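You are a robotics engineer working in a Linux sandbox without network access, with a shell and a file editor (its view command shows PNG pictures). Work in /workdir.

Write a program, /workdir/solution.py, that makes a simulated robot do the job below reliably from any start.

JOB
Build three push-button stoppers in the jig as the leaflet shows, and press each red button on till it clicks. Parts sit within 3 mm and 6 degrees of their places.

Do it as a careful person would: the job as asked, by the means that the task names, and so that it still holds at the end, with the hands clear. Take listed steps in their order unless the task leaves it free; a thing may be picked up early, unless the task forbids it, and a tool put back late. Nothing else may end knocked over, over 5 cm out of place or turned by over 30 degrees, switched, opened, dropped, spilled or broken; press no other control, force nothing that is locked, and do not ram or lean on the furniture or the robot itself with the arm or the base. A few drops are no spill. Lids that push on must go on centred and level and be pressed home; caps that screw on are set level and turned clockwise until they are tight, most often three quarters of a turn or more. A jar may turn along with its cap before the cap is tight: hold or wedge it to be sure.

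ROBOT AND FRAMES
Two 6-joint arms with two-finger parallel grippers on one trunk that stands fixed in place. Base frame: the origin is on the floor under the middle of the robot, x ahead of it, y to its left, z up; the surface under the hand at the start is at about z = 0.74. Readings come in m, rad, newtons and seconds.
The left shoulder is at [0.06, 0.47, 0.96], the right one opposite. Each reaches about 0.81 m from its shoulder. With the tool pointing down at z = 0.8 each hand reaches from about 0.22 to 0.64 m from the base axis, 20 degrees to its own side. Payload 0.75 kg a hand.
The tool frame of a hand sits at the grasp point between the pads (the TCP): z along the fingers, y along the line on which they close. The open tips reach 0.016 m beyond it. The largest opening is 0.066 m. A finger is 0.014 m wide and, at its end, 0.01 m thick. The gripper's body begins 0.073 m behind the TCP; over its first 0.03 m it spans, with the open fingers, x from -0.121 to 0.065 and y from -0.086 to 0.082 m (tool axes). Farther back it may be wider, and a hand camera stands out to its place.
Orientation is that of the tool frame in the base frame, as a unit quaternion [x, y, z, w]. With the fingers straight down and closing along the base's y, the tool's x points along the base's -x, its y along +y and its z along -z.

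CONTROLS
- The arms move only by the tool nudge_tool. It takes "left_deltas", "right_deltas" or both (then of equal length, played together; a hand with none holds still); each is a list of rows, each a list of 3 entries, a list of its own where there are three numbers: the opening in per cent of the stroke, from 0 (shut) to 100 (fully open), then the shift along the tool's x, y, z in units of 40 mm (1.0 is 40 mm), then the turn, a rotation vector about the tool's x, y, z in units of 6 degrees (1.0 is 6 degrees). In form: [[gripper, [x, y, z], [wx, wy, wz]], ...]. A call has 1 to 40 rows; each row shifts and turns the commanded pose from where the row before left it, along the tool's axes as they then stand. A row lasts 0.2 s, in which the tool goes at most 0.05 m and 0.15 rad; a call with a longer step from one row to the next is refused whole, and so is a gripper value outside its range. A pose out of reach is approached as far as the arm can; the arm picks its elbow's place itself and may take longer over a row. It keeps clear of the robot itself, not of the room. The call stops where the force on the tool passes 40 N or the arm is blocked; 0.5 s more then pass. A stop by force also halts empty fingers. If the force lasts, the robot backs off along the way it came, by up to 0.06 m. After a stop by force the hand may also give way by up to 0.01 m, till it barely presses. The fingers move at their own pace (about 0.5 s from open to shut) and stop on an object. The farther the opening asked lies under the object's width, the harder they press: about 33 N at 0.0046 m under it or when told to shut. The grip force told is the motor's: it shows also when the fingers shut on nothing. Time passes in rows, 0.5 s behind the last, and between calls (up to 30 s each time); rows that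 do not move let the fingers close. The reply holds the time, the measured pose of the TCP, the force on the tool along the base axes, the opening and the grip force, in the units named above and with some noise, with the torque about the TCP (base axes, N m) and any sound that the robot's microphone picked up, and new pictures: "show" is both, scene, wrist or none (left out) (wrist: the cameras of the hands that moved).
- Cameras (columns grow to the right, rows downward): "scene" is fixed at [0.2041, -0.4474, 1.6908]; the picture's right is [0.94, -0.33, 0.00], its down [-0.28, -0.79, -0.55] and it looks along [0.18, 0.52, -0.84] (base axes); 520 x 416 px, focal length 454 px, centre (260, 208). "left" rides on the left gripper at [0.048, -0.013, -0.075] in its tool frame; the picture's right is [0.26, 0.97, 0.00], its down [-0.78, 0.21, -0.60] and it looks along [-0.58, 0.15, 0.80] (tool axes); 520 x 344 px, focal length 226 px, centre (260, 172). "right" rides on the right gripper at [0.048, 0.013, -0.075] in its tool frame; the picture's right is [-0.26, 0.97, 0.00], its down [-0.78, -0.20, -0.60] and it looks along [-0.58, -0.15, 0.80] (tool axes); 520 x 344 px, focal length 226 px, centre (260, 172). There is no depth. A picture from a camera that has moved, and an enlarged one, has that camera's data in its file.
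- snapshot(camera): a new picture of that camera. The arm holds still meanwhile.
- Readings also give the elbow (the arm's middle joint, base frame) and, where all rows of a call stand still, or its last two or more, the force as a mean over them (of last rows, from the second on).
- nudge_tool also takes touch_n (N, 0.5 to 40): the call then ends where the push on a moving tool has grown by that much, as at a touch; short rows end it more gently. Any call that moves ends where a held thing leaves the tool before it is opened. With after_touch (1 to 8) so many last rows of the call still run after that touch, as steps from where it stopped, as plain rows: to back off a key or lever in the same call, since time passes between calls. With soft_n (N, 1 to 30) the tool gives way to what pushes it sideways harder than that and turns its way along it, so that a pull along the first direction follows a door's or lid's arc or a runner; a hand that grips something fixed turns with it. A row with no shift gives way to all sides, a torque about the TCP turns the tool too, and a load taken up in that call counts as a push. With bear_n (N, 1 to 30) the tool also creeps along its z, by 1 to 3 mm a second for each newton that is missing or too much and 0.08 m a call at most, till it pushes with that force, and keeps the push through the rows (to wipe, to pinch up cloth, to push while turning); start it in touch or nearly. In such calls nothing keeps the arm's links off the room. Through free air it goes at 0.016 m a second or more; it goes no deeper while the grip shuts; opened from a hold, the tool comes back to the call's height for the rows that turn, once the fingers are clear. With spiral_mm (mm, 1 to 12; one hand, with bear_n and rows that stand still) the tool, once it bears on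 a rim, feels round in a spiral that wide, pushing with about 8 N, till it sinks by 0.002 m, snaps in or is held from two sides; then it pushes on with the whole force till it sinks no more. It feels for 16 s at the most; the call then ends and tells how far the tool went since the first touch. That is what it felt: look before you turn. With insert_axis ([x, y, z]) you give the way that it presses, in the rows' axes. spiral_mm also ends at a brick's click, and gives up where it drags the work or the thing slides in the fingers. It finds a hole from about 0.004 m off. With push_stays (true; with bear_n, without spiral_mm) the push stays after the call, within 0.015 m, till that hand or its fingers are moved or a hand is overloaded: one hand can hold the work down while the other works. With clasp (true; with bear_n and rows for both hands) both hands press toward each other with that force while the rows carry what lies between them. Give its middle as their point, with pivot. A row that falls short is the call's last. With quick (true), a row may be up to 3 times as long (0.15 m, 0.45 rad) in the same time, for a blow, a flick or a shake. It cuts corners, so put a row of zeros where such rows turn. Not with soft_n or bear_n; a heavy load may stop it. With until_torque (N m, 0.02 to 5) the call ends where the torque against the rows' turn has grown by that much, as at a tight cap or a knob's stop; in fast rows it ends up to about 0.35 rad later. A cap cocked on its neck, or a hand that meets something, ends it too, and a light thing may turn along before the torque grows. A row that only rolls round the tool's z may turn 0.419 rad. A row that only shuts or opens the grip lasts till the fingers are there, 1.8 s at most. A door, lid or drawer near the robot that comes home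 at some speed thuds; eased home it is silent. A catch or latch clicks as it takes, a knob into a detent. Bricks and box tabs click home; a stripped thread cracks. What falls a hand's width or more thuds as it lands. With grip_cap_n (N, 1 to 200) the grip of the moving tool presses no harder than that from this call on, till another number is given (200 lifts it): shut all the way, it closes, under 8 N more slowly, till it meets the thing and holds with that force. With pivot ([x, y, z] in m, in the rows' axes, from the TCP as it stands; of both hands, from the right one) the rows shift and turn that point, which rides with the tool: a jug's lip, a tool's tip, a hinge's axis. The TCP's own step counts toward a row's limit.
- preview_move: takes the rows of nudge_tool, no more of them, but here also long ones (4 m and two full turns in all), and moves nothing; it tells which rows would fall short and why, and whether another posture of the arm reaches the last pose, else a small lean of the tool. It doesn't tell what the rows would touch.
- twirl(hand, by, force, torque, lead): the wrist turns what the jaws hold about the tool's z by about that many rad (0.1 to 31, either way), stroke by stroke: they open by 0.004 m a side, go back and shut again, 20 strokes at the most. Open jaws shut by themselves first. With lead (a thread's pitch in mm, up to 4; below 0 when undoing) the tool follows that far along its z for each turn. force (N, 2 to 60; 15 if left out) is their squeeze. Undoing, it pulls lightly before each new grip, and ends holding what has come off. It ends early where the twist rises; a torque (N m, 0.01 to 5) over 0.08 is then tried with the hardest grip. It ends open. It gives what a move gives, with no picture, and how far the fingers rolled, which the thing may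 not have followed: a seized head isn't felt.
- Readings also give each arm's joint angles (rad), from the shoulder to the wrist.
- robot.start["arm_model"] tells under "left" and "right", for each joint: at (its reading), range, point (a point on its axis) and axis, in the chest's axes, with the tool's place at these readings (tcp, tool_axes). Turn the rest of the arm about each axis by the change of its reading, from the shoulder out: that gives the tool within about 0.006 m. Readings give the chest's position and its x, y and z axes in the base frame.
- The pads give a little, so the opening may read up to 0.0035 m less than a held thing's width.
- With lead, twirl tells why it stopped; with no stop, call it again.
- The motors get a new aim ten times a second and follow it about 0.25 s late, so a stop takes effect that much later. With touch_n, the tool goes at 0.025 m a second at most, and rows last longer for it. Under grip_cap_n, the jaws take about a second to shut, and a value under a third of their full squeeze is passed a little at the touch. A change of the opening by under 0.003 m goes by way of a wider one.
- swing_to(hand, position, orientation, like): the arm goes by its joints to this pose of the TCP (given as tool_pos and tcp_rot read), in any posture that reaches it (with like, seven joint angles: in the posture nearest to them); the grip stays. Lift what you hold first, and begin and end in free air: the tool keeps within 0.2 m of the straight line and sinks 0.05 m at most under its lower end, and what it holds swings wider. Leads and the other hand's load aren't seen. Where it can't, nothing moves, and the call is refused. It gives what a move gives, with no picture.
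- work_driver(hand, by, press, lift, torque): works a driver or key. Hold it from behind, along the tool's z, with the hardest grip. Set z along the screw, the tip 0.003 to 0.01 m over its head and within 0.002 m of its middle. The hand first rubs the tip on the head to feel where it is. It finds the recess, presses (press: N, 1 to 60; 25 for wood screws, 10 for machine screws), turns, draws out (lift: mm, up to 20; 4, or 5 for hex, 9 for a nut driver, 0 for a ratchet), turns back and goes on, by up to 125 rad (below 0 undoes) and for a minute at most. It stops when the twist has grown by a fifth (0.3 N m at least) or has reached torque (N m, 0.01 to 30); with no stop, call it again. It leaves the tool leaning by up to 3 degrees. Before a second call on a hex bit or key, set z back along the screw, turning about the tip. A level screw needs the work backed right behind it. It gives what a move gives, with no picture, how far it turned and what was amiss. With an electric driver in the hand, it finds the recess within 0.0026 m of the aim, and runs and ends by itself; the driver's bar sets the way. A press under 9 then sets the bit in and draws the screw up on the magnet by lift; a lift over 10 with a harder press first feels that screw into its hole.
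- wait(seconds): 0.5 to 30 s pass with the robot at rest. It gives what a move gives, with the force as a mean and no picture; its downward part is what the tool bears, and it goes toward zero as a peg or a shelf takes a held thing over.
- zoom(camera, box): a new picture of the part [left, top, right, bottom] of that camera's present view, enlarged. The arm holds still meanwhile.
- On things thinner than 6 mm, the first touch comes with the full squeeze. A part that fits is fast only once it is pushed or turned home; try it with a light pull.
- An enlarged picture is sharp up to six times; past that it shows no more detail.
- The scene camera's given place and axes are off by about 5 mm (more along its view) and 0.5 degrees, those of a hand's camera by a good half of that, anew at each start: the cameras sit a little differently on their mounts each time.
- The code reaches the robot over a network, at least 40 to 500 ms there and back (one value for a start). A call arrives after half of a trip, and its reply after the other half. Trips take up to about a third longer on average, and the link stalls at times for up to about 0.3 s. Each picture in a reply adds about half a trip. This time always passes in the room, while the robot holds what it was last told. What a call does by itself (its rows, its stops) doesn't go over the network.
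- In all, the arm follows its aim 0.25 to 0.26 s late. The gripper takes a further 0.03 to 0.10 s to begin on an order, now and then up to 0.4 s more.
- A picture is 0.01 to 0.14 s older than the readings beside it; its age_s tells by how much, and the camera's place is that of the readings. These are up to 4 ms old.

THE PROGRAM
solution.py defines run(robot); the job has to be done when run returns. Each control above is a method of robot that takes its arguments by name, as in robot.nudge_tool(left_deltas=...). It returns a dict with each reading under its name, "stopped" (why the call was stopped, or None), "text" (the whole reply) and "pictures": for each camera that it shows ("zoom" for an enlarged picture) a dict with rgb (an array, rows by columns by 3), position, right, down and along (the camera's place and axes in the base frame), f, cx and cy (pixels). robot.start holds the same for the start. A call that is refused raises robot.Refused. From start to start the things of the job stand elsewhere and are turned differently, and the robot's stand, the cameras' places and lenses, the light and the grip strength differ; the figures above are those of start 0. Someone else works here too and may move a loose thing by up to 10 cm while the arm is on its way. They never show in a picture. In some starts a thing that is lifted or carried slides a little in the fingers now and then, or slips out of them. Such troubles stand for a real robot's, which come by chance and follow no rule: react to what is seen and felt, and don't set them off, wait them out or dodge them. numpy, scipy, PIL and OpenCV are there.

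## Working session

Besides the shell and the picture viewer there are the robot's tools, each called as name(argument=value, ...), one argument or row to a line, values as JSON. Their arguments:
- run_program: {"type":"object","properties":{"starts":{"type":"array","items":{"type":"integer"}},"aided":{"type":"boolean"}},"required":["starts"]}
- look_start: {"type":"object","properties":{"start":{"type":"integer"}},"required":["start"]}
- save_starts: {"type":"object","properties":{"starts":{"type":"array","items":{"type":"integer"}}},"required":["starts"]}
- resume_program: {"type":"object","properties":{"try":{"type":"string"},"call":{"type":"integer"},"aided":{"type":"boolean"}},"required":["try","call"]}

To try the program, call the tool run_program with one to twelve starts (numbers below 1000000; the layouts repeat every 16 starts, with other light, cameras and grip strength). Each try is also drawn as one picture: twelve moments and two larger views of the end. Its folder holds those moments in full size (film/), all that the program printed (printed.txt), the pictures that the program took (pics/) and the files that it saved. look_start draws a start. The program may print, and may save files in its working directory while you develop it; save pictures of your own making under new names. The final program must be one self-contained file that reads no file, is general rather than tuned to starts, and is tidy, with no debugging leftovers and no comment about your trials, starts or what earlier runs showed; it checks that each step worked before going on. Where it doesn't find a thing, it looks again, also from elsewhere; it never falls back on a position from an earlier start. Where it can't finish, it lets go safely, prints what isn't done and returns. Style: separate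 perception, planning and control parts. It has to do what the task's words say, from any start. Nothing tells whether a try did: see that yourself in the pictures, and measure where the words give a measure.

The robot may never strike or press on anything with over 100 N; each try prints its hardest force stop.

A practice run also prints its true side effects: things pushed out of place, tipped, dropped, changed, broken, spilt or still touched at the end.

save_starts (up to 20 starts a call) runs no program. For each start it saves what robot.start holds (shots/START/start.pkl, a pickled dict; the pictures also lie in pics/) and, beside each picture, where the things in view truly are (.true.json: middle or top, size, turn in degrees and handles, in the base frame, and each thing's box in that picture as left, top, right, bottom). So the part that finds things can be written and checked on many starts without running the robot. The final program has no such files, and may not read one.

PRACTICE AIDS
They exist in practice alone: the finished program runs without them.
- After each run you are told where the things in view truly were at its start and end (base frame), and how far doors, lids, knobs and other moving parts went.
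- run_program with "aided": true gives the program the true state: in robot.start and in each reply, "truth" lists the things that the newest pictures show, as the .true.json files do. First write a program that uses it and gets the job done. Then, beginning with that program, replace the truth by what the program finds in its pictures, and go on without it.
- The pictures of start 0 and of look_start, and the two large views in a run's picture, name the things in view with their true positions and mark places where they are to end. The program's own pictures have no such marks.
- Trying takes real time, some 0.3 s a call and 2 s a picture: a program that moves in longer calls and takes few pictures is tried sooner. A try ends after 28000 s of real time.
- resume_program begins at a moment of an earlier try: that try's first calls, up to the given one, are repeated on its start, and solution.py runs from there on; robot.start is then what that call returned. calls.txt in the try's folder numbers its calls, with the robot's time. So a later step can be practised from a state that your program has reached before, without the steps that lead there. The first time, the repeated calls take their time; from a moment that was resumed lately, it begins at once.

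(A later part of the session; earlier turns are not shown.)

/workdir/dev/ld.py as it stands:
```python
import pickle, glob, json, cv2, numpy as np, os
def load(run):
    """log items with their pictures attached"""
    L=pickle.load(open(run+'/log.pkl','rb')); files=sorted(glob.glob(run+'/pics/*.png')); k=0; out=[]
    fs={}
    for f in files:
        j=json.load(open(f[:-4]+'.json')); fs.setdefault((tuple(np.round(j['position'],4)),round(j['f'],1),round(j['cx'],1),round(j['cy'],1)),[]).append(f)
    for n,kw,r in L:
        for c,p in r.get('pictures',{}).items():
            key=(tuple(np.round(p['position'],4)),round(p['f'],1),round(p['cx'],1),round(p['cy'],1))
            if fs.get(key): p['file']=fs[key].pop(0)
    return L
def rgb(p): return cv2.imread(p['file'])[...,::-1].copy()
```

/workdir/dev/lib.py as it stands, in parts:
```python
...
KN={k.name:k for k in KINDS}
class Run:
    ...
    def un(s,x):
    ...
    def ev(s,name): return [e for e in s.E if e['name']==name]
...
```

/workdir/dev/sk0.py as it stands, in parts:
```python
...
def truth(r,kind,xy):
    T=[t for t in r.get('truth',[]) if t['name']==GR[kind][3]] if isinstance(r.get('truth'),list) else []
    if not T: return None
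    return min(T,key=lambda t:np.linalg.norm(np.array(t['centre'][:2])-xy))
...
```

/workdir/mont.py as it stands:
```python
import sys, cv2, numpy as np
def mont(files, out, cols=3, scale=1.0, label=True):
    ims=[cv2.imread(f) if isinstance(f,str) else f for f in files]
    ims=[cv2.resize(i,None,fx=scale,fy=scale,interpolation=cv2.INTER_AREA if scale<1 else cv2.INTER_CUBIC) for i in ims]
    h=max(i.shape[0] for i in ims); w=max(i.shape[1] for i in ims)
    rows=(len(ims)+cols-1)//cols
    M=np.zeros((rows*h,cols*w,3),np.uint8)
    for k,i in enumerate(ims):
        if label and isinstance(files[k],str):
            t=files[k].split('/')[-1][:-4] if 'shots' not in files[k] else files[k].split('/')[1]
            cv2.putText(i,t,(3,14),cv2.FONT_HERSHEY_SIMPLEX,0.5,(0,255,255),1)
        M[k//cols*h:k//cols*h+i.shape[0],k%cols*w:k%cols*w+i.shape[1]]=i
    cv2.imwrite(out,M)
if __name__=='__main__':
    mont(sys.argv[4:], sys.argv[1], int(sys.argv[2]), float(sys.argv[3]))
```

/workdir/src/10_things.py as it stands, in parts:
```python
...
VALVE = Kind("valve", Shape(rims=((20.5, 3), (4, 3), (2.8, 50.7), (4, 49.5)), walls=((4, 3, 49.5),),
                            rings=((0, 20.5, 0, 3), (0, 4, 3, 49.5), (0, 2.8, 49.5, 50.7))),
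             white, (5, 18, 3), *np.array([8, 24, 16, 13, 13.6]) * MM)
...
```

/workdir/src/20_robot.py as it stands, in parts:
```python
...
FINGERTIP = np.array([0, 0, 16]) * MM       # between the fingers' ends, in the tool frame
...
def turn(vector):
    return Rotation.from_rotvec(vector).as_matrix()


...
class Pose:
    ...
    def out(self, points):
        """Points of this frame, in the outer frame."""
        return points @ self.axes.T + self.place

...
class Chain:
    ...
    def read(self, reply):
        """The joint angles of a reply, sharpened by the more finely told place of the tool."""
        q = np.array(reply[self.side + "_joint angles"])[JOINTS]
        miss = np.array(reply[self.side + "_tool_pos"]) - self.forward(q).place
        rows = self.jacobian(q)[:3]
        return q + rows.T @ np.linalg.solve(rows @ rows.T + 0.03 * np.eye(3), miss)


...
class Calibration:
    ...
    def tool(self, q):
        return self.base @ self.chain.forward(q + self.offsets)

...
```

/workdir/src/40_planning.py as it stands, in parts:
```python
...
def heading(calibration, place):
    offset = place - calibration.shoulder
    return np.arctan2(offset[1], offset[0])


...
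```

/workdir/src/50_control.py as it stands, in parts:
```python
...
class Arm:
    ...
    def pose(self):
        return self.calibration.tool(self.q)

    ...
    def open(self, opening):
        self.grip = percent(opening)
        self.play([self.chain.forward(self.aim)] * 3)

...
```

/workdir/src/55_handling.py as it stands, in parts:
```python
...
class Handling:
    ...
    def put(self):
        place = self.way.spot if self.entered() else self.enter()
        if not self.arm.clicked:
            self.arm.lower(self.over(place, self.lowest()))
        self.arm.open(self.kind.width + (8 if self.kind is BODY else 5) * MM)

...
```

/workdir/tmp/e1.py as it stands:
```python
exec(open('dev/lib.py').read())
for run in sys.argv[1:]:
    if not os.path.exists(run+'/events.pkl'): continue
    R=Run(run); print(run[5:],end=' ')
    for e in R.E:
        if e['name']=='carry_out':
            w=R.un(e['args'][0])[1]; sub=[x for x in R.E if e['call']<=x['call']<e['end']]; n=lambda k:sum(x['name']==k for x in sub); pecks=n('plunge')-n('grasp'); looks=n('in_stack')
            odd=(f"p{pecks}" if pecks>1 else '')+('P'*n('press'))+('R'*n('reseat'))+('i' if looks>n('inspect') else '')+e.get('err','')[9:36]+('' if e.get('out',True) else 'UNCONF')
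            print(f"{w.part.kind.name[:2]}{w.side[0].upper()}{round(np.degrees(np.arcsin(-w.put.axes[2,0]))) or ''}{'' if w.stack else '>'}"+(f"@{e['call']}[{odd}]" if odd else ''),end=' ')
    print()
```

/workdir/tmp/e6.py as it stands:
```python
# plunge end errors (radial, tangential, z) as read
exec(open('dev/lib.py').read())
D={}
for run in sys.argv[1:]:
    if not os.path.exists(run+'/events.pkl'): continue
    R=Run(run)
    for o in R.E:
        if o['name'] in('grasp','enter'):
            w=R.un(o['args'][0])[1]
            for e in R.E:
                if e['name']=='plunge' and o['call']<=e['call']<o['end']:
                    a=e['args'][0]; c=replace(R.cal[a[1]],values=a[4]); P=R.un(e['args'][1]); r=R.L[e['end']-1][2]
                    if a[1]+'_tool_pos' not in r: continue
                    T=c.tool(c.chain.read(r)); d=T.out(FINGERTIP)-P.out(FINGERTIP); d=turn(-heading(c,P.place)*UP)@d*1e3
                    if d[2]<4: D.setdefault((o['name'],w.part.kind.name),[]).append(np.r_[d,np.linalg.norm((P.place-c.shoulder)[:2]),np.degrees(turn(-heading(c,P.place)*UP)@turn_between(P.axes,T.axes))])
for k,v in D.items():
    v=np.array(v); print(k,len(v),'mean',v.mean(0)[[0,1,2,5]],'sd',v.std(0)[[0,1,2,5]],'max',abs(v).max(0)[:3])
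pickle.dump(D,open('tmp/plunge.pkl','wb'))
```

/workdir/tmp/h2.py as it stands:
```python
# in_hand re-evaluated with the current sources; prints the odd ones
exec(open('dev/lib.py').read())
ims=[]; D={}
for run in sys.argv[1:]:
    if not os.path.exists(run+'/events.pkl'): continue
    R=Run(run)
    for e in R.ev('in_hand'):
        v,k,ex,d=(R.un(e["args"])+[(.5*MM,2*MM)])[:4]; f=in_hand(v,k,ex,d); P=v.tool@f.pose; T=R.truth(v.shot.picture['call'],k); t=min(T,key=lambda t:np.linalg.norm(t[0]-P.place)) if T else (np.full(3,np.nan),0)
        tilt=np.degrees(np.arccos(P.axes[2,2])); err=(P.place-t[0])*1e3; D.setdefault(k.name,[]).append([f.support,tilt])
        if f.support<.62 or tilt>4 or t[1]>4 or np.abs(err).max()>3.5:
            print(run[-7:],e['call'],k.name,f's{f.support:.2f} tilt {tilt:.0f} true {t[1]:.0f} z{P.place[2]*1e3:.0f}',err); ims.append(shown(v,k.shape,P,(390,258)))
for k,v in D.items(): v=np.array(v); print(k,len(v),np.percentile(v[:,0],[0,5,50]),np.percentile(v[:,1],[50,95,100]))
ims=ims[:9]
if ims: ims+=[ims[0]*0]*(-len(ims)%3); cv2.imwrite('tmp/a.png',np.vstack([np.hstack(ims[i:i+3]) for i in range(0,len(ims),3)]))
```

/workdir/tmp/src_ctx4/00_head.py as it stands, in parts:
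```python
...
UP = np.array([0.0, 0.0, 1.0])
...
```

run_program(
  starts=[11,10,8,20,21,22,23,30,32,35],
  aided=true,
)

```text
start 11: the program ran to its end; ended at 648 s after 394 calls; force stops 0; side effects: none; picture: runs/028_start11/film.png
truly, at the start (base frame, m): stopper valve middle [0.541, 0.138, 0.765], turned 98.0 degrees; valve seal middle [0.446, 0.271, 0.746], turned -103.0 degrees; stopper body middle [0.64, 0.105, 0.76], turned -45.0 degrees; button spring middle [0.375, -0.257, 0.751], turned 173.0 degrees; stopper valve middle [0.333, -0.041, 0.765], turned -99.0 degrees; valve seal middle [0.356, 0.216, 0.746], turned -44.0 degrees; stopper body middle [0.607, -0.315, 0.76], turned 146.0 degrees; button spring middle [0.362, -0.114, 0.751], turned -172.0 degrees; stopper valve middle [0.588, 0.221, 0.765], turned 26.0 degrees; valve seal middle [0.515, -0.033, 0.746], turned 36.0 degrees; stopper body middle [0.586, -0.123, 0.76], turned -34.0 degrees; button spring middle [0.418, -0.35, 0.751], turned 169.0 degrees; push button middle [0.423, -0.258, 0.746], turned -37.0 degrees; push button middle [0.342, -0.207, 0.746], turned 122.0 degrees; push button middle [0.348, -0.365, 0.746], turned -105.0 degrees
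truly, at the end (base frame, m): stopper valve middle [0.44, -0.06, 0.779], turned 78.0 degrees; valve seal middle [0.44, -0.06, 0.764], turned -100.0 degrees; stopper body middle [0.44, -0.059, 0.781], turned -67.0 degrees; stopper body middle [0.441, -0.144, 0.781], turned 171.0 degrees; button spring middle [0.441, 0.025, 0.786], turned -154.0 degrees; stopper body middle [0.44, 0.025, 0.781], turned -14.0 degrees; push button middle [0.44, 0.025, 0.804], turned -44.0 degrees; push button middle [0.44, -0.06, 0.804], turned 126.0 degrees; push button middle [0.44, -0.144, 0.804], turned -84.0 degrees; screw base middle [0.42, 0.64, 0.758], turned -90.0 degrees; silvered liner middle [0.59, 0.63, 0.829], turned 90.0 degrees; blue handled key middle [0.59, 0.495, 0.779], turned 0.0 degrees
All three stoppers are built and clicked.
calls 395 real 828 cpu 74

start 10: the program ran to its end; ended at 760 s after 392 calls; force stops 0; side effects: none; picture: runs/028_start10/film.png
truly, at the start (base frame, m): stopper valve middle [0.341, 0.061, 0.765], turned -159.0 degrees; valve seal middle [0.529, 0.181, 0.746], turned 81.0 degrees; stopper body middle [0.568, 0.055, 0.76], turned 98.0 degrees; button spring middle [0.487, -0.272, 0.751], turned -69.0 degrees; stopper valve middle [0.444, 0.187, 0.765], turned -99.0 degrees; valve seal middle [0.343, -0.019, 0.746], turned 165.0 degrees; stopper body middle [0.633, 0.203, 0.76], turned 48.0 degrees; button spring middle [0.333, -0.181, 0.751], turned 178.0 degrees; stopper valve middle [0.486, 0.368, 0.765], turned -110.0 degrees; valve seal middle [0.344, 0.212, 0.746], turned -91.0 degrees; stopper body middle [0.535, -0.172, 0.76], turned 64.0 degrees; button spring middle [0.62, -0.133, 0.751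], turned -136.0 degrees; push button middle [0.562, -0.09, 0.746], turned 85.0 degrees; push button middle [0.458, -0.364, 0.746], turned 7.0 degrees; push button middle [0.414, -0.205, 0.746], turned 35.0 degrees
truly, at the end (base frame, m): valve seal middle [0.44, -0.011, 0.764], turned 60.0 degrees; stopper body middle [0.439, 0.074, 0.781], turned 87.0 degrees; stopper body middle [0.44, -0.01, 0.781], turned 21.0 degrees; stopper valve middle [0.439, 0.074, 0.779], turned -142.0 degrees; stopper body middle [0.44, -0.095, 0.781], turned 80.0 degrees; button spring middle [0.441, 0.075, 0.786], turned -113.0 degrees; push button middle [0.439, 0.074, 0.804], turned 87.0 degrees; push button middle [0.44, -0.011, 0.804], turned 42.0 degrees; push button middle [0.44, -0.096, 0.804], turned 43.0 degrees; ribbed pressure screw middle [0.375, 0.565, 0.753], turned -90.0 degrees; screw base middle [0.42, 0.69, 0.758], turned -90.0 degrees; blue handled key middle [0.59, 0.545, 0.779], turned 0.0 degrees; silvered liner middle [0.59, 0.68, 0.829], turned 90.0 degrees
All three stoppers are built and clicked.
calls 393 real 910 cpu 74

start 8: the program ran to its end; ended at 675 s after 393 calls; force stops 0; side effects: none; picture: runs/028_start8/film.png
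truly, at the start (base frame, m): stopper valve middle [0.299, 0.335, 0.765], turned -7.0 degrees; valve seal middle [0.543, 0.415, 0.746], turned -176.0 degrees; stopper body middle [0.272, 0.14, 0.76], turned 150.0 degrees; button spring middle [0.312, 0.037, 0.751], turned 153.0 degrees; stopper valve middle [0.455, 0.241, 0.765], turned 17.0 degrees; valve seal middle [0.494, 0.009, 0.746], turned 49.0 degrees; stopper body middle [0.597, -0.146, 0.76], turned -12.0 degrees; button spring middle [0.28, -0.262, 0.751], turned 179.0 degrees; stopper valve middle [0.487, 0.099, 0.765], turned -102.0 degrees; valve seal middle [0.453, 0.309, 0.746], turned 84.0 degrees; stopper body middle [0.585, 0.032, 0.76], turned 179.0 degrees; button spring middle [0.579, -0.025, 0.751], turned 164.0 degrees; push button middle [0.386, -0.327, 0.746], turned -42.0 degrees; push button middle [0.343, -0.171, 0.746], turned -71.0 degrees; push button middle [0.546, -0.259, 0.746], turned -101.0 degrees
truly, at the end (base frame, m): valve seal middle [0.39, 0.04, 0.764], turned 139.0 degrees; stopper body middle [0.39, 0.124, 0.781], turned 146.0 degrees; stopper body middle [0.39, 0.04, 0.781], turned 14.0 degrees; stopper valve middle [0.39, 0.125, 0.779], turned -108.0 degrees; valve seal middle [0.391, 0.124, 0.764], turned 59.0 degrees; button spring middle [0.39, 0.126, 0.786], turned -177.0 degrees; push button middle [0.39, 0.125, 0.804], turned -93.0 degrees; blue handled key middle [0.54, 0.595, 0.779], turned 0.0 degrees; screw base middle [0.37, 0.74, 0.758], turned -90.0 degrees; silvered liner middle [0.54, 0.73, 0.829], turned 90.0 degrees
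All three stoppers are built and clicked.
calls 394 real 834 cpu 76

start 20: the program ran to its end; ended at 685 s after 394 calls; force stops 0; side effects: none; picture: runs/028_start20/film.png
truly, at the start (base frame, m): stopper valve middle [0.468, 0.397, 0.765], turned 146.0 degrees; valve seal middle [0.344, 0.375, 0.746], turned 78.0 degrees; stopper body middle [0.567, 0.15, 0.76], turned 161.0 degrees; button spring middle [0.341, -0.124, 0.751], turned 4.0 degrees; stopper valve middle [0.33, 0.459, 0.765], turned 148.0 degrees; valve seal middle [0.466, 0.481, 0.746], turned -170.0 degrees; stopper body middle [0.296, 0.251, 0.76], turned -79.0 degrees; button spring middle [0.498, 0.104, 0.751], turned 30.0 degrees; stopper valve middle [0.296, 0.043, 0.765], turned 53.0 degrees; valve seal middle [0.306, 0.118, 0.746], turned 24.0 degrees; stopper body middle [0.524, -0.082, 0.76], turned 151.0 degrees; button spring middle [0.296, -0.101, 0.751], turned -128.0 degrees; push button middle [0.543, 0.033, 0.746], turned 128.0 degrees; push button middle [0.482, 0.21, 0.746], turned -53.0 degrees; push button middle [0.406, -0.08, 0.746], turned 5.0 degrees
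truly, at the end (base frame, m): stopper body middle [0.389, 0.224, 0.781], turned 157.0 degrees; valve seal middle [0.389, 0.055, 0.764], turned 137.0 degrees; stopper body middle [0.389, 0.139, 0.781], turned -87.0 degrees; button spring middle [0.389, 0.139, 0.786], turned 28.0 degrees; stopper body middle [0.39, 0.055, 0.781], turned 168.0 degrees; push button middle [0.389, 0.14, 0.804], turned 127.0 degrees; push button middle [0.389, 0.225, 0.804], turned -58.0 degrees; push button middle [0.389, 0.056, 0.804], turned 13.0 degrees; ribbed pressure screw middle [0.325, 0.715, 0.753], turned -90.0 degrees; blue handled key middle [0.54, 0.695, 0.779], turned 0.0 degrees; screw base middle [0.37, 0.84, 0.758], turned -90.0 degrees; silvered liner middle [0.54, 0.83, 0.829], turned 90.0 degrees
All three stoppers are built and clicked.
calls 395 real 851 cpu 62

start 21: the program ran to its end; ended at 878 s after 426 calls; force stops 0; side effects: none; picture: runs/028_start21/film.png
truly, at the start (base frame, m): stopper valve middle [0.379, 0.394, 0.765], turned 59.0 degrees; valve seal middle [0.304, 0.271, 0.746], turned -29.0 degrees; stopper body middle [0.302, 0.137, 0.76], turned -74.0 degrees; button spring middle [0.344, -0.23, 0.751], turned 162.0 degrees; stopper valve middle [0.406, 0.292, 0.765], turned -106.0 degrees; valve seal middle [0.459, 0.448, 0.746], turned -72.0 degrees; stopper body middle [0.509, 0.082, 0.76], turned -156.0 degrees; button spring middle [0.629, -0.085, 0.751], turned 160.0 degrees; stopper valve middle [0.597, 0.5, 0.765], turned -175.0 degrees; valve seal middle [0.672, 0.26, 0.746], turned -169.0 degrees; stopper body middle [0.553, -0.067, 0.76], turned -177.0 degrees; button spring middle [0.442, -0.196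, 0.751], turned -9.0 degrees; push button middle [0.329, -0.151, 0.746], turned -159.0 degrees; push button middle [0.393, -0.127, 0.746], turned -174.0 degrees; push button middle [0.315, 0.06, 0.746], turned 83.0 degrees; leaflet middle [0.766, -0.02, 0.873], turned -86.0 degrees
truly, at the end (base frame, m): stopper body middle [0.39, 0.089, 0.781], turned -99.0 degrees; valve seal middle [0.39, 0.089, 0.764], turned -118.0 degrees; stopper body middle [0.39, 0.175, 0.781], turned -157.0 degrees; stopper valve middle [0.39, 0.089, 0.779], turned 133.0 degrees; stopper body middle [0.39, 0.005, 0.781], turned -165.0 degrees; button spring middle [0.39, 0.089, 0.786], turned 67.0 degrees; push button middle [0.39, 0.089, 0.804], turned -131.0 degrees; push button middle [0.39, 0.175, 0.804], turned 55.0 degrees; blue handled key middle [0.54, 0.645, 0.779], turned 0.0 degrees; screw base middle [0.37, 0.79, 0.758], turned -90.0 degrees; silvered liner middle [0.54, 0.78, 0.829], turned 90.0 degrees
All three stoppers are built and clicked.
calls 427 real 1027 cpu 91

start 22: the program ran to its end; ended at 795 s after 438 calls; force stops 0; side effects: none; picture: runs/028_start22/film.png
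truly, at the start (base frame, m): stopper valve middle [0.423, 0.26, 0.765], turned -169.0 degrees; valve seal middle [0.468, 0.187, 0.746], turned 84.0 degrees; stopper body middle [0.551, 0.039, 0.76], turned 84.0 degrees; button spring middle [0.617, -0.225, 0.751], turned 176.0 degrees; stopper valve middle [0.34, 0.158, 0.765], turned -149.0 degrees; valve seal middle [0.345, -0.026, 0.746], turned -59.0 degrees; stopper body middle [0.565, -0.055, 0.76], turned -130.0 degrees; button spring middle [0.562, -0.301, 0.751], turned 14.0 degrees; valve seal middle [0.591, 0.138, 0.746], turned -45.0 degrees; stopper body middle [0.583, -0.16, 0.76], turned 7.0 degrees; button spring middle [0.468, -0.252, 0.751], turned -69.0 degrees; push button middle [0.502, -0.177, 0.746], turned 27.0 degrees; push button middle [0.41, -0.313, 0.746], turned 161.0 degrees; push button middle [0.376, -0.14, 0.746], turned 155.0 degrees
truly, at the end (base frame, m): stopper body middle [0.439, 0.075, 0.781], turned 84.0 degrees; button spring middle [0.441, 0.074, 0.786], turned -157.0 degrees; stopper body middle [0.439, -0.096, 0.781], turned -123.0 degrees; stopper body middle [0.44, -0.01, 0.781], turned 29.0 degrees; push button middle [0.44, -0.01, 0.804], turned 89.0 degrees; push button middle [0.44, -0.096, 0.804], turned -176.0 degrees; push button middle [0.44, 0.075, 0.804], turned -165.0 degrees; ribbed pressure screw middle [0.375, 0.565, 0.753], turned -90.0 degrees; screw base middle [0.42, 0.69, 0.758], turned -90.0 degrees; blue handled key middle [0.59, 0.545, 0.779], turned 0.0 degrees; silvered liner middle [0.59, 0.68, 0.829], turned 90.0 degrees; parts block middle [0.352, 0.88, 0.746], turned -90.0 degrees
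Looking again, as there is no seal in the fingers.
All three stoppers are built and clicked.
calls 439 real 972 cpu 90

start 23: the program ran to its end; ended at 912 s after 473 calls; force stops 1, the hardest at 40 N; side effects: none; picture: runs/028_start23/film.png
truly, at the start (base frame, m): stopper valve middle [0.609, -0.069, 0.765], turned -98.0 degrees; valve seal middle [0.307, 0.2, 0.746], turned 70.0 degrees; stopper body middle [0.493, -0.102, 0.76], turned -73.0 degrees; button spring middle [0.492, -0.167, 0.751], turned 7.0 degrees; stopper valve middle [0.341, 0.117, 0.765], turned -83.0 degrees; valve seal middle [0.419, 0.198, 0.746], turned 75.0 degrees; stopper body middle [0.311, -0.186, 0.76], turned -85.0 degrees; button spring middle [0.546, -0.213, 0.751], turned 172.0 degrees; stopper valve middle [0.291, -0.01, 0.765], turned -134.0 degrees; valve seal middle [0.6, 0.2, 0.746], turned 27.0 degrees; stopper body middle [0.481, -0.391, 0.76], turned -133.0 degrees; button spring middle [0.583, -0.496, 0.751], turned 159.0 degrees; push button middle [0.593, -0.174, 0.746], turned 82.0 degrees; push button middle [0.319, -0.452, 0.746], turned -152.0 degrees; push button middle [0.286, -0.312, 0.746], turned 158.0 degrees; blue handled key middle [0.54, 0.395, 0.779], turned 0.0 degrees
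truly, at the end (base frame, m): stopper body middle [0.389, -0.16, 0.781], turned -69.0 degrees; stopper body middle [0.39, -0.075, 0.781], turned -54.0 degrees; stopper body middle [0.389, -0.245, 0.781], turned -109.0 degrees; push button middle [0.39, -0.075, 0.804], turned 102.0 degrees; push button middle [0.389, -0.16, 0.804], turned -113.0 degrees; push button middle [0.39, -0.245, 0.804], turned 159.0 degrees; screw base middle [0.37, 0.54, 0.758], turned -90.0 degrees; ribbed pressure screw middle [0.325, 0.415, 0.753], turned -90.0 degrees; silvered liner middle [0.54, 0.53, 0.829], turned 90.0 degrees; parts block middle [0.302, 0.73, 0.746], turned -90.0 degrees; blue handled key middle [0.54, 0.395, 0.779], turned 0.0 degrees
Looking again, as there is no seal in the fingers.
All three stoppers are built and clicked.
calls 474 real 1107 cpu 109

start 30: the program ran to its end; ended at 996 s after 506 calls; force stops 0; side effects: none; picture: runs/028_start30/film.png
truly, at the start (base frame, m): stopper valve middle [0.274, 0.46, 0.765], turned 149.0 degrees; valve seal middle [0.54, 0.277, 0.746], turned 22.0 degrees; stopper body middle [0.314, 0.252, 0.76], turned -138.0 degrees; button spring middle [0.504, -0.087, 0.751], turned 104.0 degrees; stopper valve middle [0.314, 0.548, 0.765], turned 151.0 degrees; valve seal middle [0.493, 0.589, 0.746], turned -128.0 degrees; stopper body middle [0.478, 0.389, 0.76], turned -81.0 degrees; button spring middle [0.298, -0.147, 0.751], turned 60.0 degrees; stopper valve middle [0.541, 0.194, 0.765], turned -137.0 degrees; valve seal middle [0.44, 0.479, 0.746], turned -115.0 degrees; stopper body middle [0.633, 0.341, 0.76], turned 168.0 degrees; button spring middle [0.359, -0.107, 0.751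], turned 1.0 degrees; push button middle [0.324, -0.046, 0.746], turned -29.0 degrees; push button middle [0.53, 0.032, 0.746], turned 64.0 degrees; push button middle [0.265, 0.118, 0.746], turned 158.0 degrees; ribbed pressure screw middle [0.325, 0.715, 0.753], turned -90.0 degrees
truly, at the end (base frame, m): stopper body middle [0.391, 0.139, 0.781], turned -142.0 degrees; button spring middle [0.391, 0.055, 0.786], turned 122.0 degrees; stopper body middle [0.391, 0.055, 0.781], turned -122.0 degrees; stopper body middle [0.39, 0.225, 0.781], turned 144.0 degrees; push button middle [0.391, 0.14, 0.804], turned -11.0 degrees; push button middle [0.39, 0.055, 0.804], turned 55.0 degrees; push button middle [0.39, 0.225, 0.804], turned 165.0 degrees; ribbed pressure screw middle [0.325, 0.715, 0.753], turned -90.0 degrees; blue handled key middle [0.54, 0.695, 0.779], turned 0.0 degrees; screw base middle [0.37, 0.84, 0.758], turned -90.0 degrees; silvered liner middle [0.54, 0.83, 0.829], turned 90.0 degrees
Looking again, as a spring has turned in the fingers.
Looking again, as there is no spring in the fingers.
All three stoppers are built and clicked.
calls 507 real 1163 cpu 92

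start 32: the program ran to its end; ended at 1209 s after 569 calls; force stops 0; side effects: none; picture: runs/028_start32/film.png
truly, at the start (base frame, m): stopper valve middle [0.337, 0.426, 0.765], turned 36.0 degrees; valve seal middle [0.517, 0.176, 0.746], turned -111.0 degrees; stopper body middle [0.41, 0.278, 0.76], turned 9.0 degrees; button spring middle [0.396, -0.154, 0.751], turned -143.0 degrees; stopper valve middle [0.608, 0.211, 0.765], turned -72.0 degrees; valve seal middle [0.664, 0.324, 0.746], turned 94.0 degrees; stopper body middle [0.345, -0.078, 0.76], turned -3.0 degrees; button spring middle [0.558, -0.066, 0.751], turned 16.0 degrees; stopper valve middle [0.603, 0.054, 0.765], turned 33.0 degrees; valve seal middle [0.494, 0.297, 0.746], turned -173.0 degrees; stopper body middle [0.623, -0.222, 0.76], turned 177.0 degrees; button spring middle [0.394, -0.239, 0.751], turned -16.0 degrees; push button middle [0.351, -0.161, 0.746], turned -99.0 degrees; push button middle [0.461, -0.225, 0.746], turned 172.0 degrees; push button middle [0.474, -0.301, 0.746], turned -73.0 degrees
truly, at the end (base frame, m): stopper body middle [0.44, 0.125, 0.781], turned -4.0 degrees; stopper body middle [0.441, 0.041, 0.781], turned 11.0 degrees; button spring middle [0.44, 0.125, 0.786], turned 22.0 degrees; stopper body middle [0.44, -0.046, 0.781], turned -153.0 degrees; push button middle [0.44, 0.125, 0.804], turned -47.0 degrees; push button middle [0.44, 0.041, 0.804], turned -164.0 degrees; push button middle [0.44, -0.046, 0.804], turned -52.0 degrees; ribbed pressure screw middle [0.375, 0.615, 0.753], turned -90.0 degrees; screw base middle [0.42, 0.74, 0.758], turned -90.0 degrees; blue handled key middle [0.59, 0.595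, 0.779], turned 0.0 degrees; silvered liner middle [0.59, 0.73, 0.829], turned 90.0 degrees
Looking again, as a button has turned in the fingers.
Looking again, as a button has turned in the fingers.
Looking again, as a button has turned in the fingers.
All three stoppers are built and clicked.
calls 570 real 1409 cpu 120

start 35: the program ran to its end; ended at 770 s after 392 calls; force stops 0; side effects: none; picture: runs/028_start35/film.png
truly, at the start (base frame, m): stopper valve middle [0.268, 0.215, 0.765], turned 121.0 degrees; valve seal middle [0.328, 0.319, 0.746], turned 58.0 degrees; stopper body middle [0.5, 0.028, 0.76], turned 75.0 degrees; button spring middle [0.294, -0.188, 0.751], turned 165.0 degrees; stopper valve middle [0.613, 0.359, 0.765], turned 157.0 degrees; valve seal middle [0.491, 0.178, 0.746], turned 65.0 degrees; stopper body middle [0.442, -0.154, 0.76], turned -104.0 degrees; button spring middle [0.444, -0.236, 0.751], turned 160.0 degrees; stopper valve middle [0.336, 0.476, 0.765], turned 36.0 degrees; valve seal middle [0.413, 0.247, 0.746], turned 101.0 degrees; stopper body middle [0.316, 0.123, 0.76], turned 111.0 degrees; push button middle [0.569, -0.127, 0.746], turned -152.0 degrees; push button middle [0.299, 0.039, 0.746], turned 120.0 degrees; push button middle [0.367, -0.243, 0.746], turned 77.0 degrees
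truly, at the end (base frame, m): stopper body middle [0.39, 0.04, 0.781], turned 68.0 degrees; stopper valve middle [0.39, -0.046, 0.779], turned 112.0 degrees; stopper body middle [0.389, -0.045, 0.781], turned -89.0 degrees; stopper body middle [0.39, 0.126, 0.781], turned 87.0 degrees; push button middle [0.39, 0.04, 0.804], turned -129.0 degrees; push button middle [0.39, 0.126, 0.804], turned 120.0 degrees; push button middle [0.39, -0.046, 0.804], turned 93.0 degrees; blue handled key middle [0.54, 0.595, 0.779], turned 0.0 degrees; screw base middle [0.37, 0.74, 0.758], turned -90.0 degrees; silvered liner middle [0.54, 0.73, 0.829], turned 90.0 degrees
All three stoppers are built and clicked.
calls 393 real 912 cpu 74
```

```bash
cd /workdir; sed -i "s/('i' if looks>n('inspect') else '')/('i' if looks>n('inspect') else '')/; s/if e\['call'\]<=x\['call'\]<e\['end'\]\]; n=/if e['call']<=x['call']<e['end'] and R.E.index(x)>R.E.index(e)]; n=/" tmp/e1.py; python3 - <<'E'
s=open('/workdir/tmp/e1.py').read()
s=s.replace("for e in R.E:","for i,e in enumerate(R.E):").replace("for x in R.E if e['call']<=x['call']<e['end'] and R.E.index(x)>R.E.index(e)","for x in R.E[i:] if e['call']<=x['call']<e['end']")
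open('/workdir/tmp/e1.py','w').write(s)
E
python3 tmp/e1.py runs/028_*; python3 - <<'E'
exec(open('dev/lib.py').read())
R=Run('runs/028_start23')
for i,(n,kw,r) in enumerate(R.L):
    if r.get('stopped'): print(i,n,r['stopped'],r['text'][:600]); print([ (e['name'],e['call']) for e in R.E if e['call']<=i<e['end']])
E
```

```text
028_start10 vaL vaR5 vaL10 seR seL seL10 boR boL15 boL24 spR spR5 spR24 buR buR5 buR20 
028_start11 vaR vaL5 vaL20 seL5 seL20 seR15 boR boR15 boL28 spR spR spR15 buR buR buR15@364[P] 
028_start20 vaL vaL vaL seL seL seL boL boL5 boR15 spL spL10 spR15 buL buR15 buL20 
028_start21 vaL vaL vaL seL seL seL20 boL boL5 boR15 spR spR20 spR28> spL buR buL buR20 
028_start22 vaL vaL10 vaR28 seL@133[there is no seal in the fin] seL seR seL15 boR10 boR20 boL20 spR spR5 spR24 buR buR5 buR20 
028_start23 vaR vaL15 vaR28 seL15 seL> seR seL> seR@222[there is no seal in the fin] seR5 boR boR boR spR spR spR buR buR buR10 
028_start30 vaL vaL vaL seL seL seL boL boL boL5 spR10 spL20@305[p2a spring has turned in the ] spL15@361[there is no spring in the f] spL24 spL20 buL buL5 buL20 
028_start32 vaL vaL10 vaL28 seL seL seL15 boL boR10 boL10 spR spR15 spR32 buR@328[p2a button has turned in the ] buR@385[p2a button has turned in the ] buR buR15@465[p2a button has turned in the ] buR15 buL32 
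028_start35 vaL vaL vaL10 seL seL seL10 boR boL boL10 spR spL spR10 buR buL buR10 
028_start8 vaL vaL vaL10 seL seL seL15 boL boR15 boL28 spR spL spR32 buR buR10 buR28 
426 nudge_tool stopped in row 1 (right hand): the force on the tool passed its limit at 40 N (the readings are from after the stop); the commanded pose is now the measured one clock: 842.1
left_tool_pos: [0.2913, 0.512, 0.9932]
left_tcp_rot: [-0.101, 0.978, -0.004, -0.181]
left_force: [0.4, -0.4, -1.0]
left_mean force: [0.21, -0.51, -0.13]
left_torque: [0.02, -0.02, 0.03]
left_grip_width: 0.022
left_gripper_force: 0.1
left_joint angles: [-0.168, -0.136, 0.0, 1.995, -0.016, 1.646, 0.04]
left_elbow: [0.0776, 0.4751, 1.2649]
right_tool_pos: [0.3953, -0.2437, 0.816]
right_tcp_rot: [-0.34, 0.94, -0.021, 0.006]
right_force: [-0.7, -0.6, 0.3]
right_mean force: [-1.86, -0.91, 14.32]
right_torque: [0.08, -0.11, -0.07]
right_grip_width: 0.0418
right_gripper_force: 0.0
right_j
[('advance', 411), ('carry_out', 411), ('put', 420)]
```

```bash
cd /workdir && cat > tmp/l1.py <<'E'
exec(open('dev/lib.py').read())
R=Run(sys.argv[1]); side=sys.argv[2]; c=[replace(R.cal[side],values=e['args'][0][4]) for e in R.ev('move') if e['args'][0][1]==side][-1]
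for i in range(int(sys.argv[3]),int(sys.argv[4])):
    n,kw,r=R.L[i]; names=[e['name'] for e in R.E if e['call']==i]
    if side+'_tool_pos' in r:
        T=c.tool(c.chain.read(r)); d=kw.get(side+'_deltas') or []
        print(i,n[:5],len(d),names,'tip',(T.out(FINGERTIP)*1e3).round(1),'w',round(r[side+'_grip_width']*1e3,1),'F',r[side+'_force'],r.get('heard') or '',(r.get('stopped') or '')[:60])
    else:
        k=[KN[x] for x in sys.argv[5:]]; print(i,n,names,[((p*1e3).round().tolist(),t) for kk in k for p,t in R.truth(i,kk)])
E
python3 tmp/l1.py runs/028_start23 right 420 432 button; python3 tmp/e7.py button runs/028_start{23,22,21,20} | cut -c1-220
```

```text
420 nudge 6 ['put', 'enter', 'move'] tip [  2.1 -83.2  89.9] w 31.7 F [-6.9, -4.8, 0.1]  
421 swing 0 [] tip [  2.3 -83.3  89.8] w 31.7 F [-5.8, -3.8, -0.5]  
422 zoom [] [([203.0, -14.0, 0.0], 0), ([-71.0, -292.0, 0.0], 0), ([2.0, -84.0, 85.0], 0)]
423 nudge 2 ['in_hand', 'plunge'] tip [  2.6 -83.8  89.2] w 31.7 F [2.0, 1.9, 1.9]  
424 nudge 5 ['move'] tip [  2.8 -83.7  62.6] w 31.7 F [-2.7, -1.6, 13.7] snap 
425 zoom [] [([203.0, -14.0, 0.0], 0), ([-71.0, -292.0, 0.0], 0), ([2.0, -85.0, 57.0], 1)]
426 nudge 3 ['in_hand'] tip [  3.5 -84.4  61.3] w 41.8 F [-0.7, -0.6, 0.3]  stopped in row 1 (right hand): the force on the tool passed 
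427 nudge 3 ['move'] tip [  7.3 -82.2  89. ] w 37.5 F [-0.5, 0.5, -5.8]  
428 nudge 3 ['settle', 'inspect', 'move'] tip [  6.  -81.1 123.2] w 65.6 F [-0.2, -0.3, -5.2]  
429 swing 0 [] tip [  6.2 -81.2 123.5] w 65.6 F [0.1, -0.8, -0.4]  
430 zoom [] [([203.0, -14.0, 0.0], 0), ([-71.0, -292.0, 0.0], 0), ([0.0, -85.0, 58.0], 0)]
431 nudge 12 ['in_stack', 'advance', 'carry_out', 'pick', 'move'] tip [ -68.7 -292.2   81.8] w 48.5 F [7.0, 1.9, -1.5]  
start23 420 bu r 0  |h s0.91 z85.6 err[-1.3 -0.6  0.6] t0 >[ 0.8 -0.1 58.4] tips62.6 snap
start23 440 bu r 0  |h s0.91 z86.3 err[-0.4 -0.6  0.3] t0 >[ 0.9  0.4 58.3] tips62.2 snap
start23 460 bu r 10  |h s0.91 z85.0 err[-0.4 -0.8 -0. ] t1 >[ 0.7  0.5 58.1] tips61.7 snap
start22 385 bu r 0  |h s0.90 z86.0 err[-0.1 -0.9  1. ] t0 >[ 0.9  0.7 58.1] tips62.4 snap
start22 405 bu r 5  |h s0.94 z85.0 err[-0.4 -0.4  1. ] t0 >[ 0.4  0.9 58.1] tips63.7 snap
start22 425 bu r 20  |h s0.96 z85.1 err[-0.  -0.3  1.1] t1 >[ 1.   2.2 58.2] tips66.6 snap
start21 370 bu r 0  |h s0.91 z85.6 err[-0.5 -1.3  0.6] t0 >[ 0.7  0.5 58.2] tips63.1 snap
start21 391 bu l 0  |h s0.94 z85.4 err[-0.4 -0.1  0.4] t0 >[ 1.  -0.7 58.6] tips62.1 snap
start21 413 bu r 20  |h s0.97 z86.5 err[-1.2 -0.8  0.5] t0 >[ 0.7  0.6 58. ] tips66.2 snap
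start20 339 bu l 0  |h s0.85 z86.0 err[0.  0.5 1. ] t0 >[ 0.6 -0.9 58.2] tips63.1 snap
start20 360 bu r 15  |h s1.00 z86.4 err[-0.3 -1.1  0.4] t0 >[ 0.7  1.1 58.6] tips66.9 snap
start20 381 bu l 20  |h s0.97 z84.8 err[-0.2  0.1 -0.2] t1 >[ 0.7 -1.2 57.3] tips66.4 snap
```

```bash
cd /workdir && python3 tmp/e7.py button runs/028_start32 | cut -c1-220; python3 tmp/e7.py spring runs/028_start30 | cut -c1-220; python3 tmp/h2.py runs/028_start{30,32}
```

```text
start32 337 bu r 0  |h s0.88 z85.4 err[ 0.2 -0.5  1.4] t0 >[ 2.7  2.5 62.1] tips67.4 
     
start32 344 bu r 0  |h s0.97 z85.8 err[-0.9 -1.4  5.8] t14 >[ 0.3 -0.6  4.8] tips9.6 
     
start32 394 bu r 0  |h s0.91 z86.2 err[-0.2 -0.6  1.2] t0 >[ 2.8  2.7 62.5] tips66.5 
      |h s1.00 z63.7 err[-0.8 -1.9  4.7] t13
start32 404 bu r 0  |h s0.97 z84.5 err[-1.1 -1.2  5.5] t14 >[ 1.2 -0.3  4.5] tips7.9 
     
start32 454 bu r 0  |h s0.88 z85.6 err[ 0.1 -0.5  0.6] t0 >[ 2.1  2.1 58.8] tips64.2 snap
     
start32 474 bu r 15  |h s1.00 z85.5 err[-0.5 -0.8  0.5] t0 >[ 2.6  4.1 64.1] tips71.0 
      |h s1.00 z64.3 err[-0.5 -1.   3.3] t6
start32 484 bu r 15  |h s0.96 z85.3 err[-0.3 -0.9  4.3] t9 >[1.5 0.8 3.2] tips10.0 
     
start32 534 bu r 15  |h s1.00 z86.6 err[-0.5 -0.4  1.6] t0 >[ 0.3  1.  58.4] tips65.4 snap
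     
start32 555 bu l 32  |h s1.00 z86.2 err[-0.8 -0.2  0.2] t0 >[ 1.8 -0.6 58.3] tips67.9 snap
     
start30 293 sp r 10  |h s1.06 z90.7 err[-1.  -1.   1.7] t0 >[-0.  -0.4 55.5] tips64.8 
     
start30 314 sp l 20  |h s0.95 z86.7 err[ 0.5 -0.6 -0.3] t0 >[-0.1 -0.2 55.8] tips70.7 
     
start30 321 sp l 20  |h s1.37 z84.5 err[-4.   3.4  1.5] t0 >[0.8 0.8 1.6] tips14.1 
     
start30 411 sp l 24  |h s0.93 z86.5 err[ 1.  -0.9 -0.5] t1 >[ 0.5 -0.5 56.1] tips73.6 
     
start30 432 sp l 20  |h s1.04 z83.9 err[ 0.7 -1.1 -0.1] t0 >[ 0.9  0.5 56.2] tips71.0 
     
start30 101 valve s0.62 tilt 1 true 0 z85 [ 0.6  -0.81 -0.41]
start30 320 spring s0.92 tilt 20 true 0 z59 [-3.63  0.78  2.6 ]
start30 324 spring s1.37 tilt 20 true 0 z85 [-4.01  3.42  1.54]
start30 327 spring s0.90 tilt 20 true 0 z1 [-3.82  3.78  1.33]
start32 122 valve s0.97 tilt 4 true 4 z84 [ 1.82 -2.83  1.94]
start32 125 valve s0.81 tilt 5 true 4 z16 [ 2.09 -3.21  1.65]
start32 343 button s0.69 tilt 14 true 15 z62 [-1.15 -0.99  7.44]
start32 347 button s0.97 tilt 14 true 14 z86 [-0.94 -1.44  5.85]
start32 350 button s1.00 tilt 14 true 14 z5 [-0.63 -1.5   4.7 ]
start32 400 button s1.00 tilt 13 true 13 z64 [-0.81 -1.92  4.66]
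start32 403 button s0.97 tilt 14 true 14 z87 [-0.82 -1.68  4.97]
start32 407 button s0.97 tilt 14 true 14 z84 [-1.13 -1.17  5.48]
start32 410 button s1.00 tilt 14 true 14 z5 [-0.78 -1.26  5.55]
start32 480 button s1.00 tilt 7 true 6 z64 [-0.51 -1.01  3.35]
start32 483 button s1.00 tilt 9 true 8 z88 [-0.26 -1.46  3.51]
start32 487 button s0.96 tilt 9 true 9 z85 [-0.28 -0.95  4.33]
start32 490 button s1.00 tilt 8 true 8 z3 [-0.6  -1.19  4.26]
valve 18 [0.62 0.63 0.81] [0.7 4.2 4.7]
seal 18 [0.86 0.88 0.94] [0.53 1.74 2.41]
body 18 [0.69 0.69 0.87] [0.42 0.76 0.78]
spring 23 [0.71 0.8  1.  ] [ 0.22 19.81 19.97]
button 35 [0.69 0.85 1.  ] [ 0.59 13.99 14.4 ]
```

View /workdir/tmp/a.png

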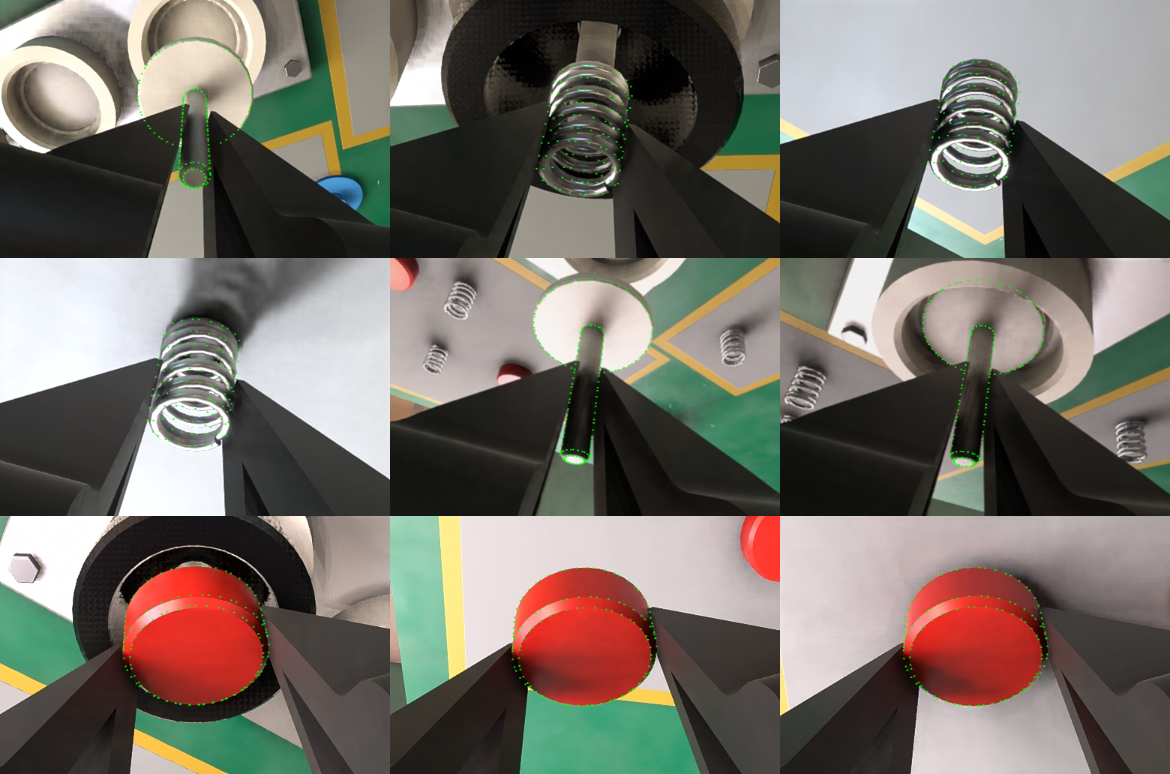

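```bash
cd /workdir && cat > tmp/e10.py <<'E'
# for each entering stroke: aim relative to true stem, where it truly ended, and belief error there (radial, tangential)
exec(open('dev/lib.py').read())
D={}; verbose=len(sys.argv)==2
for run in sys.argv[1:]:
    if not os.path.exists(run+'/events.pkl'): continue
    R=Run(run)
    for o in R.ev('enter'):
        w=R.un(o['args'][0])[1]; k=w.part.kind
        if not w.stack or k is VALVE: continue
        sub=[e for e in R.E if o['call']<=e['call']<o['end']]; H=[e for e in sub if e['name']=='in_hand'][:2]
        if len(H)<2: continue
        v=R.un(H[0]['args'][0]); A=turn(-heading(v.cal,w.spot)*UP)[:2]*1e3; row=[A@(w.spot-w.stack.nest)]
        for e in H:
            v=R.un(e['args'][0]); p=v.tool.out(R.un(H[0]['out']).pose.place); T=R.truth(v.shot.picture['call'],k); t=min(T,key=lambda t:np.linalg.norm(t[0]-p)) if T else (p*np.nan,0)
            row+=[A@(p-w.spot),A@(t[0]-w.stack.nest)]
        row=np.concatenate(row); bad=sum(x['name']=='plunge' for x in sub)>1 or 'err' in o
        D.setdefault(k.name,[]).append(row)
        if verbose or bad: print(run[-7:],o['call'],k.name[:3],w.side[0],round(np.degrees(np.arcsin(-w.put.axes[2,0]))),'spot',row[:2].round(1),'hover read',row[2:4].round(1),'true',row[4:6].round(1),'end read',row[6:8].round(1),'true',row[8:].round(1),'BAD'*bad)
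for k,v in D.items(): v=np.array(v); print(k,len(v),'mean',np.nanmean(v,0).round(1),'sd',np.nanstd(v,0).round(1))
E
python3 tmp/e10.py runs/028_start32;  python3 tmp/e10.py runs/028_*; python3 tmp/e6.py runs/028_*
```

```text
start32 394 but r 0 spot [ 0.1 -0.6] hover read [-0.7  0.3] true [0. 0.] end read [ 3.9 -0.3] true [ 4.2 -0.3] BAD
start32 474 but r 15 spot [ 0.4 -0.5] hover read [-0.8 -0.4] true [ 0.6 -0.8] end read [4.8 0.3] true [ 5. -0.] BAD
button 2 mean [ 0.3 -0.5 -0.7 -0.1  0.3 -0.4  4.4 -0.   4.6 -0.1] sd [0.2 0.  0.  0.4 0.3 0.4 0.5 0.3 0.4 0.1]
start32 394 but r 0 spot [ 0.1 -0.6] hover read [-0.7  0.3] true [0. 0.] end read [ 3.9 -0.3] true [ 4.2 -0.3] BAD
start32 474 but r 15 spot [ 0.4 -0.5] hover read [-0.8 -0.4] true [ 0.6 -0.8] end read [4.8 0.3] true [ 5. -0.] BAD
button 2 mean [ 0.3 -0.5 -0.7 -0.1  0.3 -0.4  4.4 -0.   4.6 -0.1] sd [0.2 0.  0.  0.4 0.3 0.4 0.5 0.3 0.4 0.1]
('grasp', 'valve') 30 mean [-0.42  0.02  0.05 -0.  ] sd [0.72 0.49 0.57 0.14] max [1.89 1.32 1.33]
('enter', 'valve') 29 mean [ 0.19  0.08  1.9  -0.11] sd [0.56 0.49 0.77 0.15] max [1.8  0.95 3.97]
('grasp', 'seal') 34 mean [ 0.11  0.01  0.41 -0.04] sd [0.97 0.44 0.96 0.27] max [2.21 1.2  2.41]
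('enter', 'seal') 32 mean [-0.11  0.14  0.26 -0.  ] sd [0.53 0.37 0.69 0.12] max [1.19 0.78 2.11]
('grasp', 'body') 30 mean [-0.26  0.06 -0.23  0.  ] sd [1.06 0.47 1.29 0.3 ] max [2.84 1.18 3.23]
('enter', 'body') 30 mean [ 0.02 -0.04  0.29 -0.01] sd [0.44 0.51 0.58 0.16] max [0.94 1.14 1.24]
('grasp', 'spring') 33 mean [-0.1  -0.13  0.3   0.  ] sd [1.07 0.39 1.21 0.28] max [2.18 0.78 2.91]
('enter', 'spring') 33 mean [-0.01 -0.15  0.38 -0.03] sd [0.64 0.56 0.72 0.13] max [2.29 1.71 1.7 ]
('grasp', 'button') 33 mean [ 0.43 -0.01  0.69 -0.17] sd [1.11 0.51 0.98 0.26] max [2.87 1.41 2.64]
('enter', 'button') 1 mean [ 1.62 -0.06  3.21 -0.44] sd [0. 0. 0. 0.] max [1.62 0.06 3.21]
```

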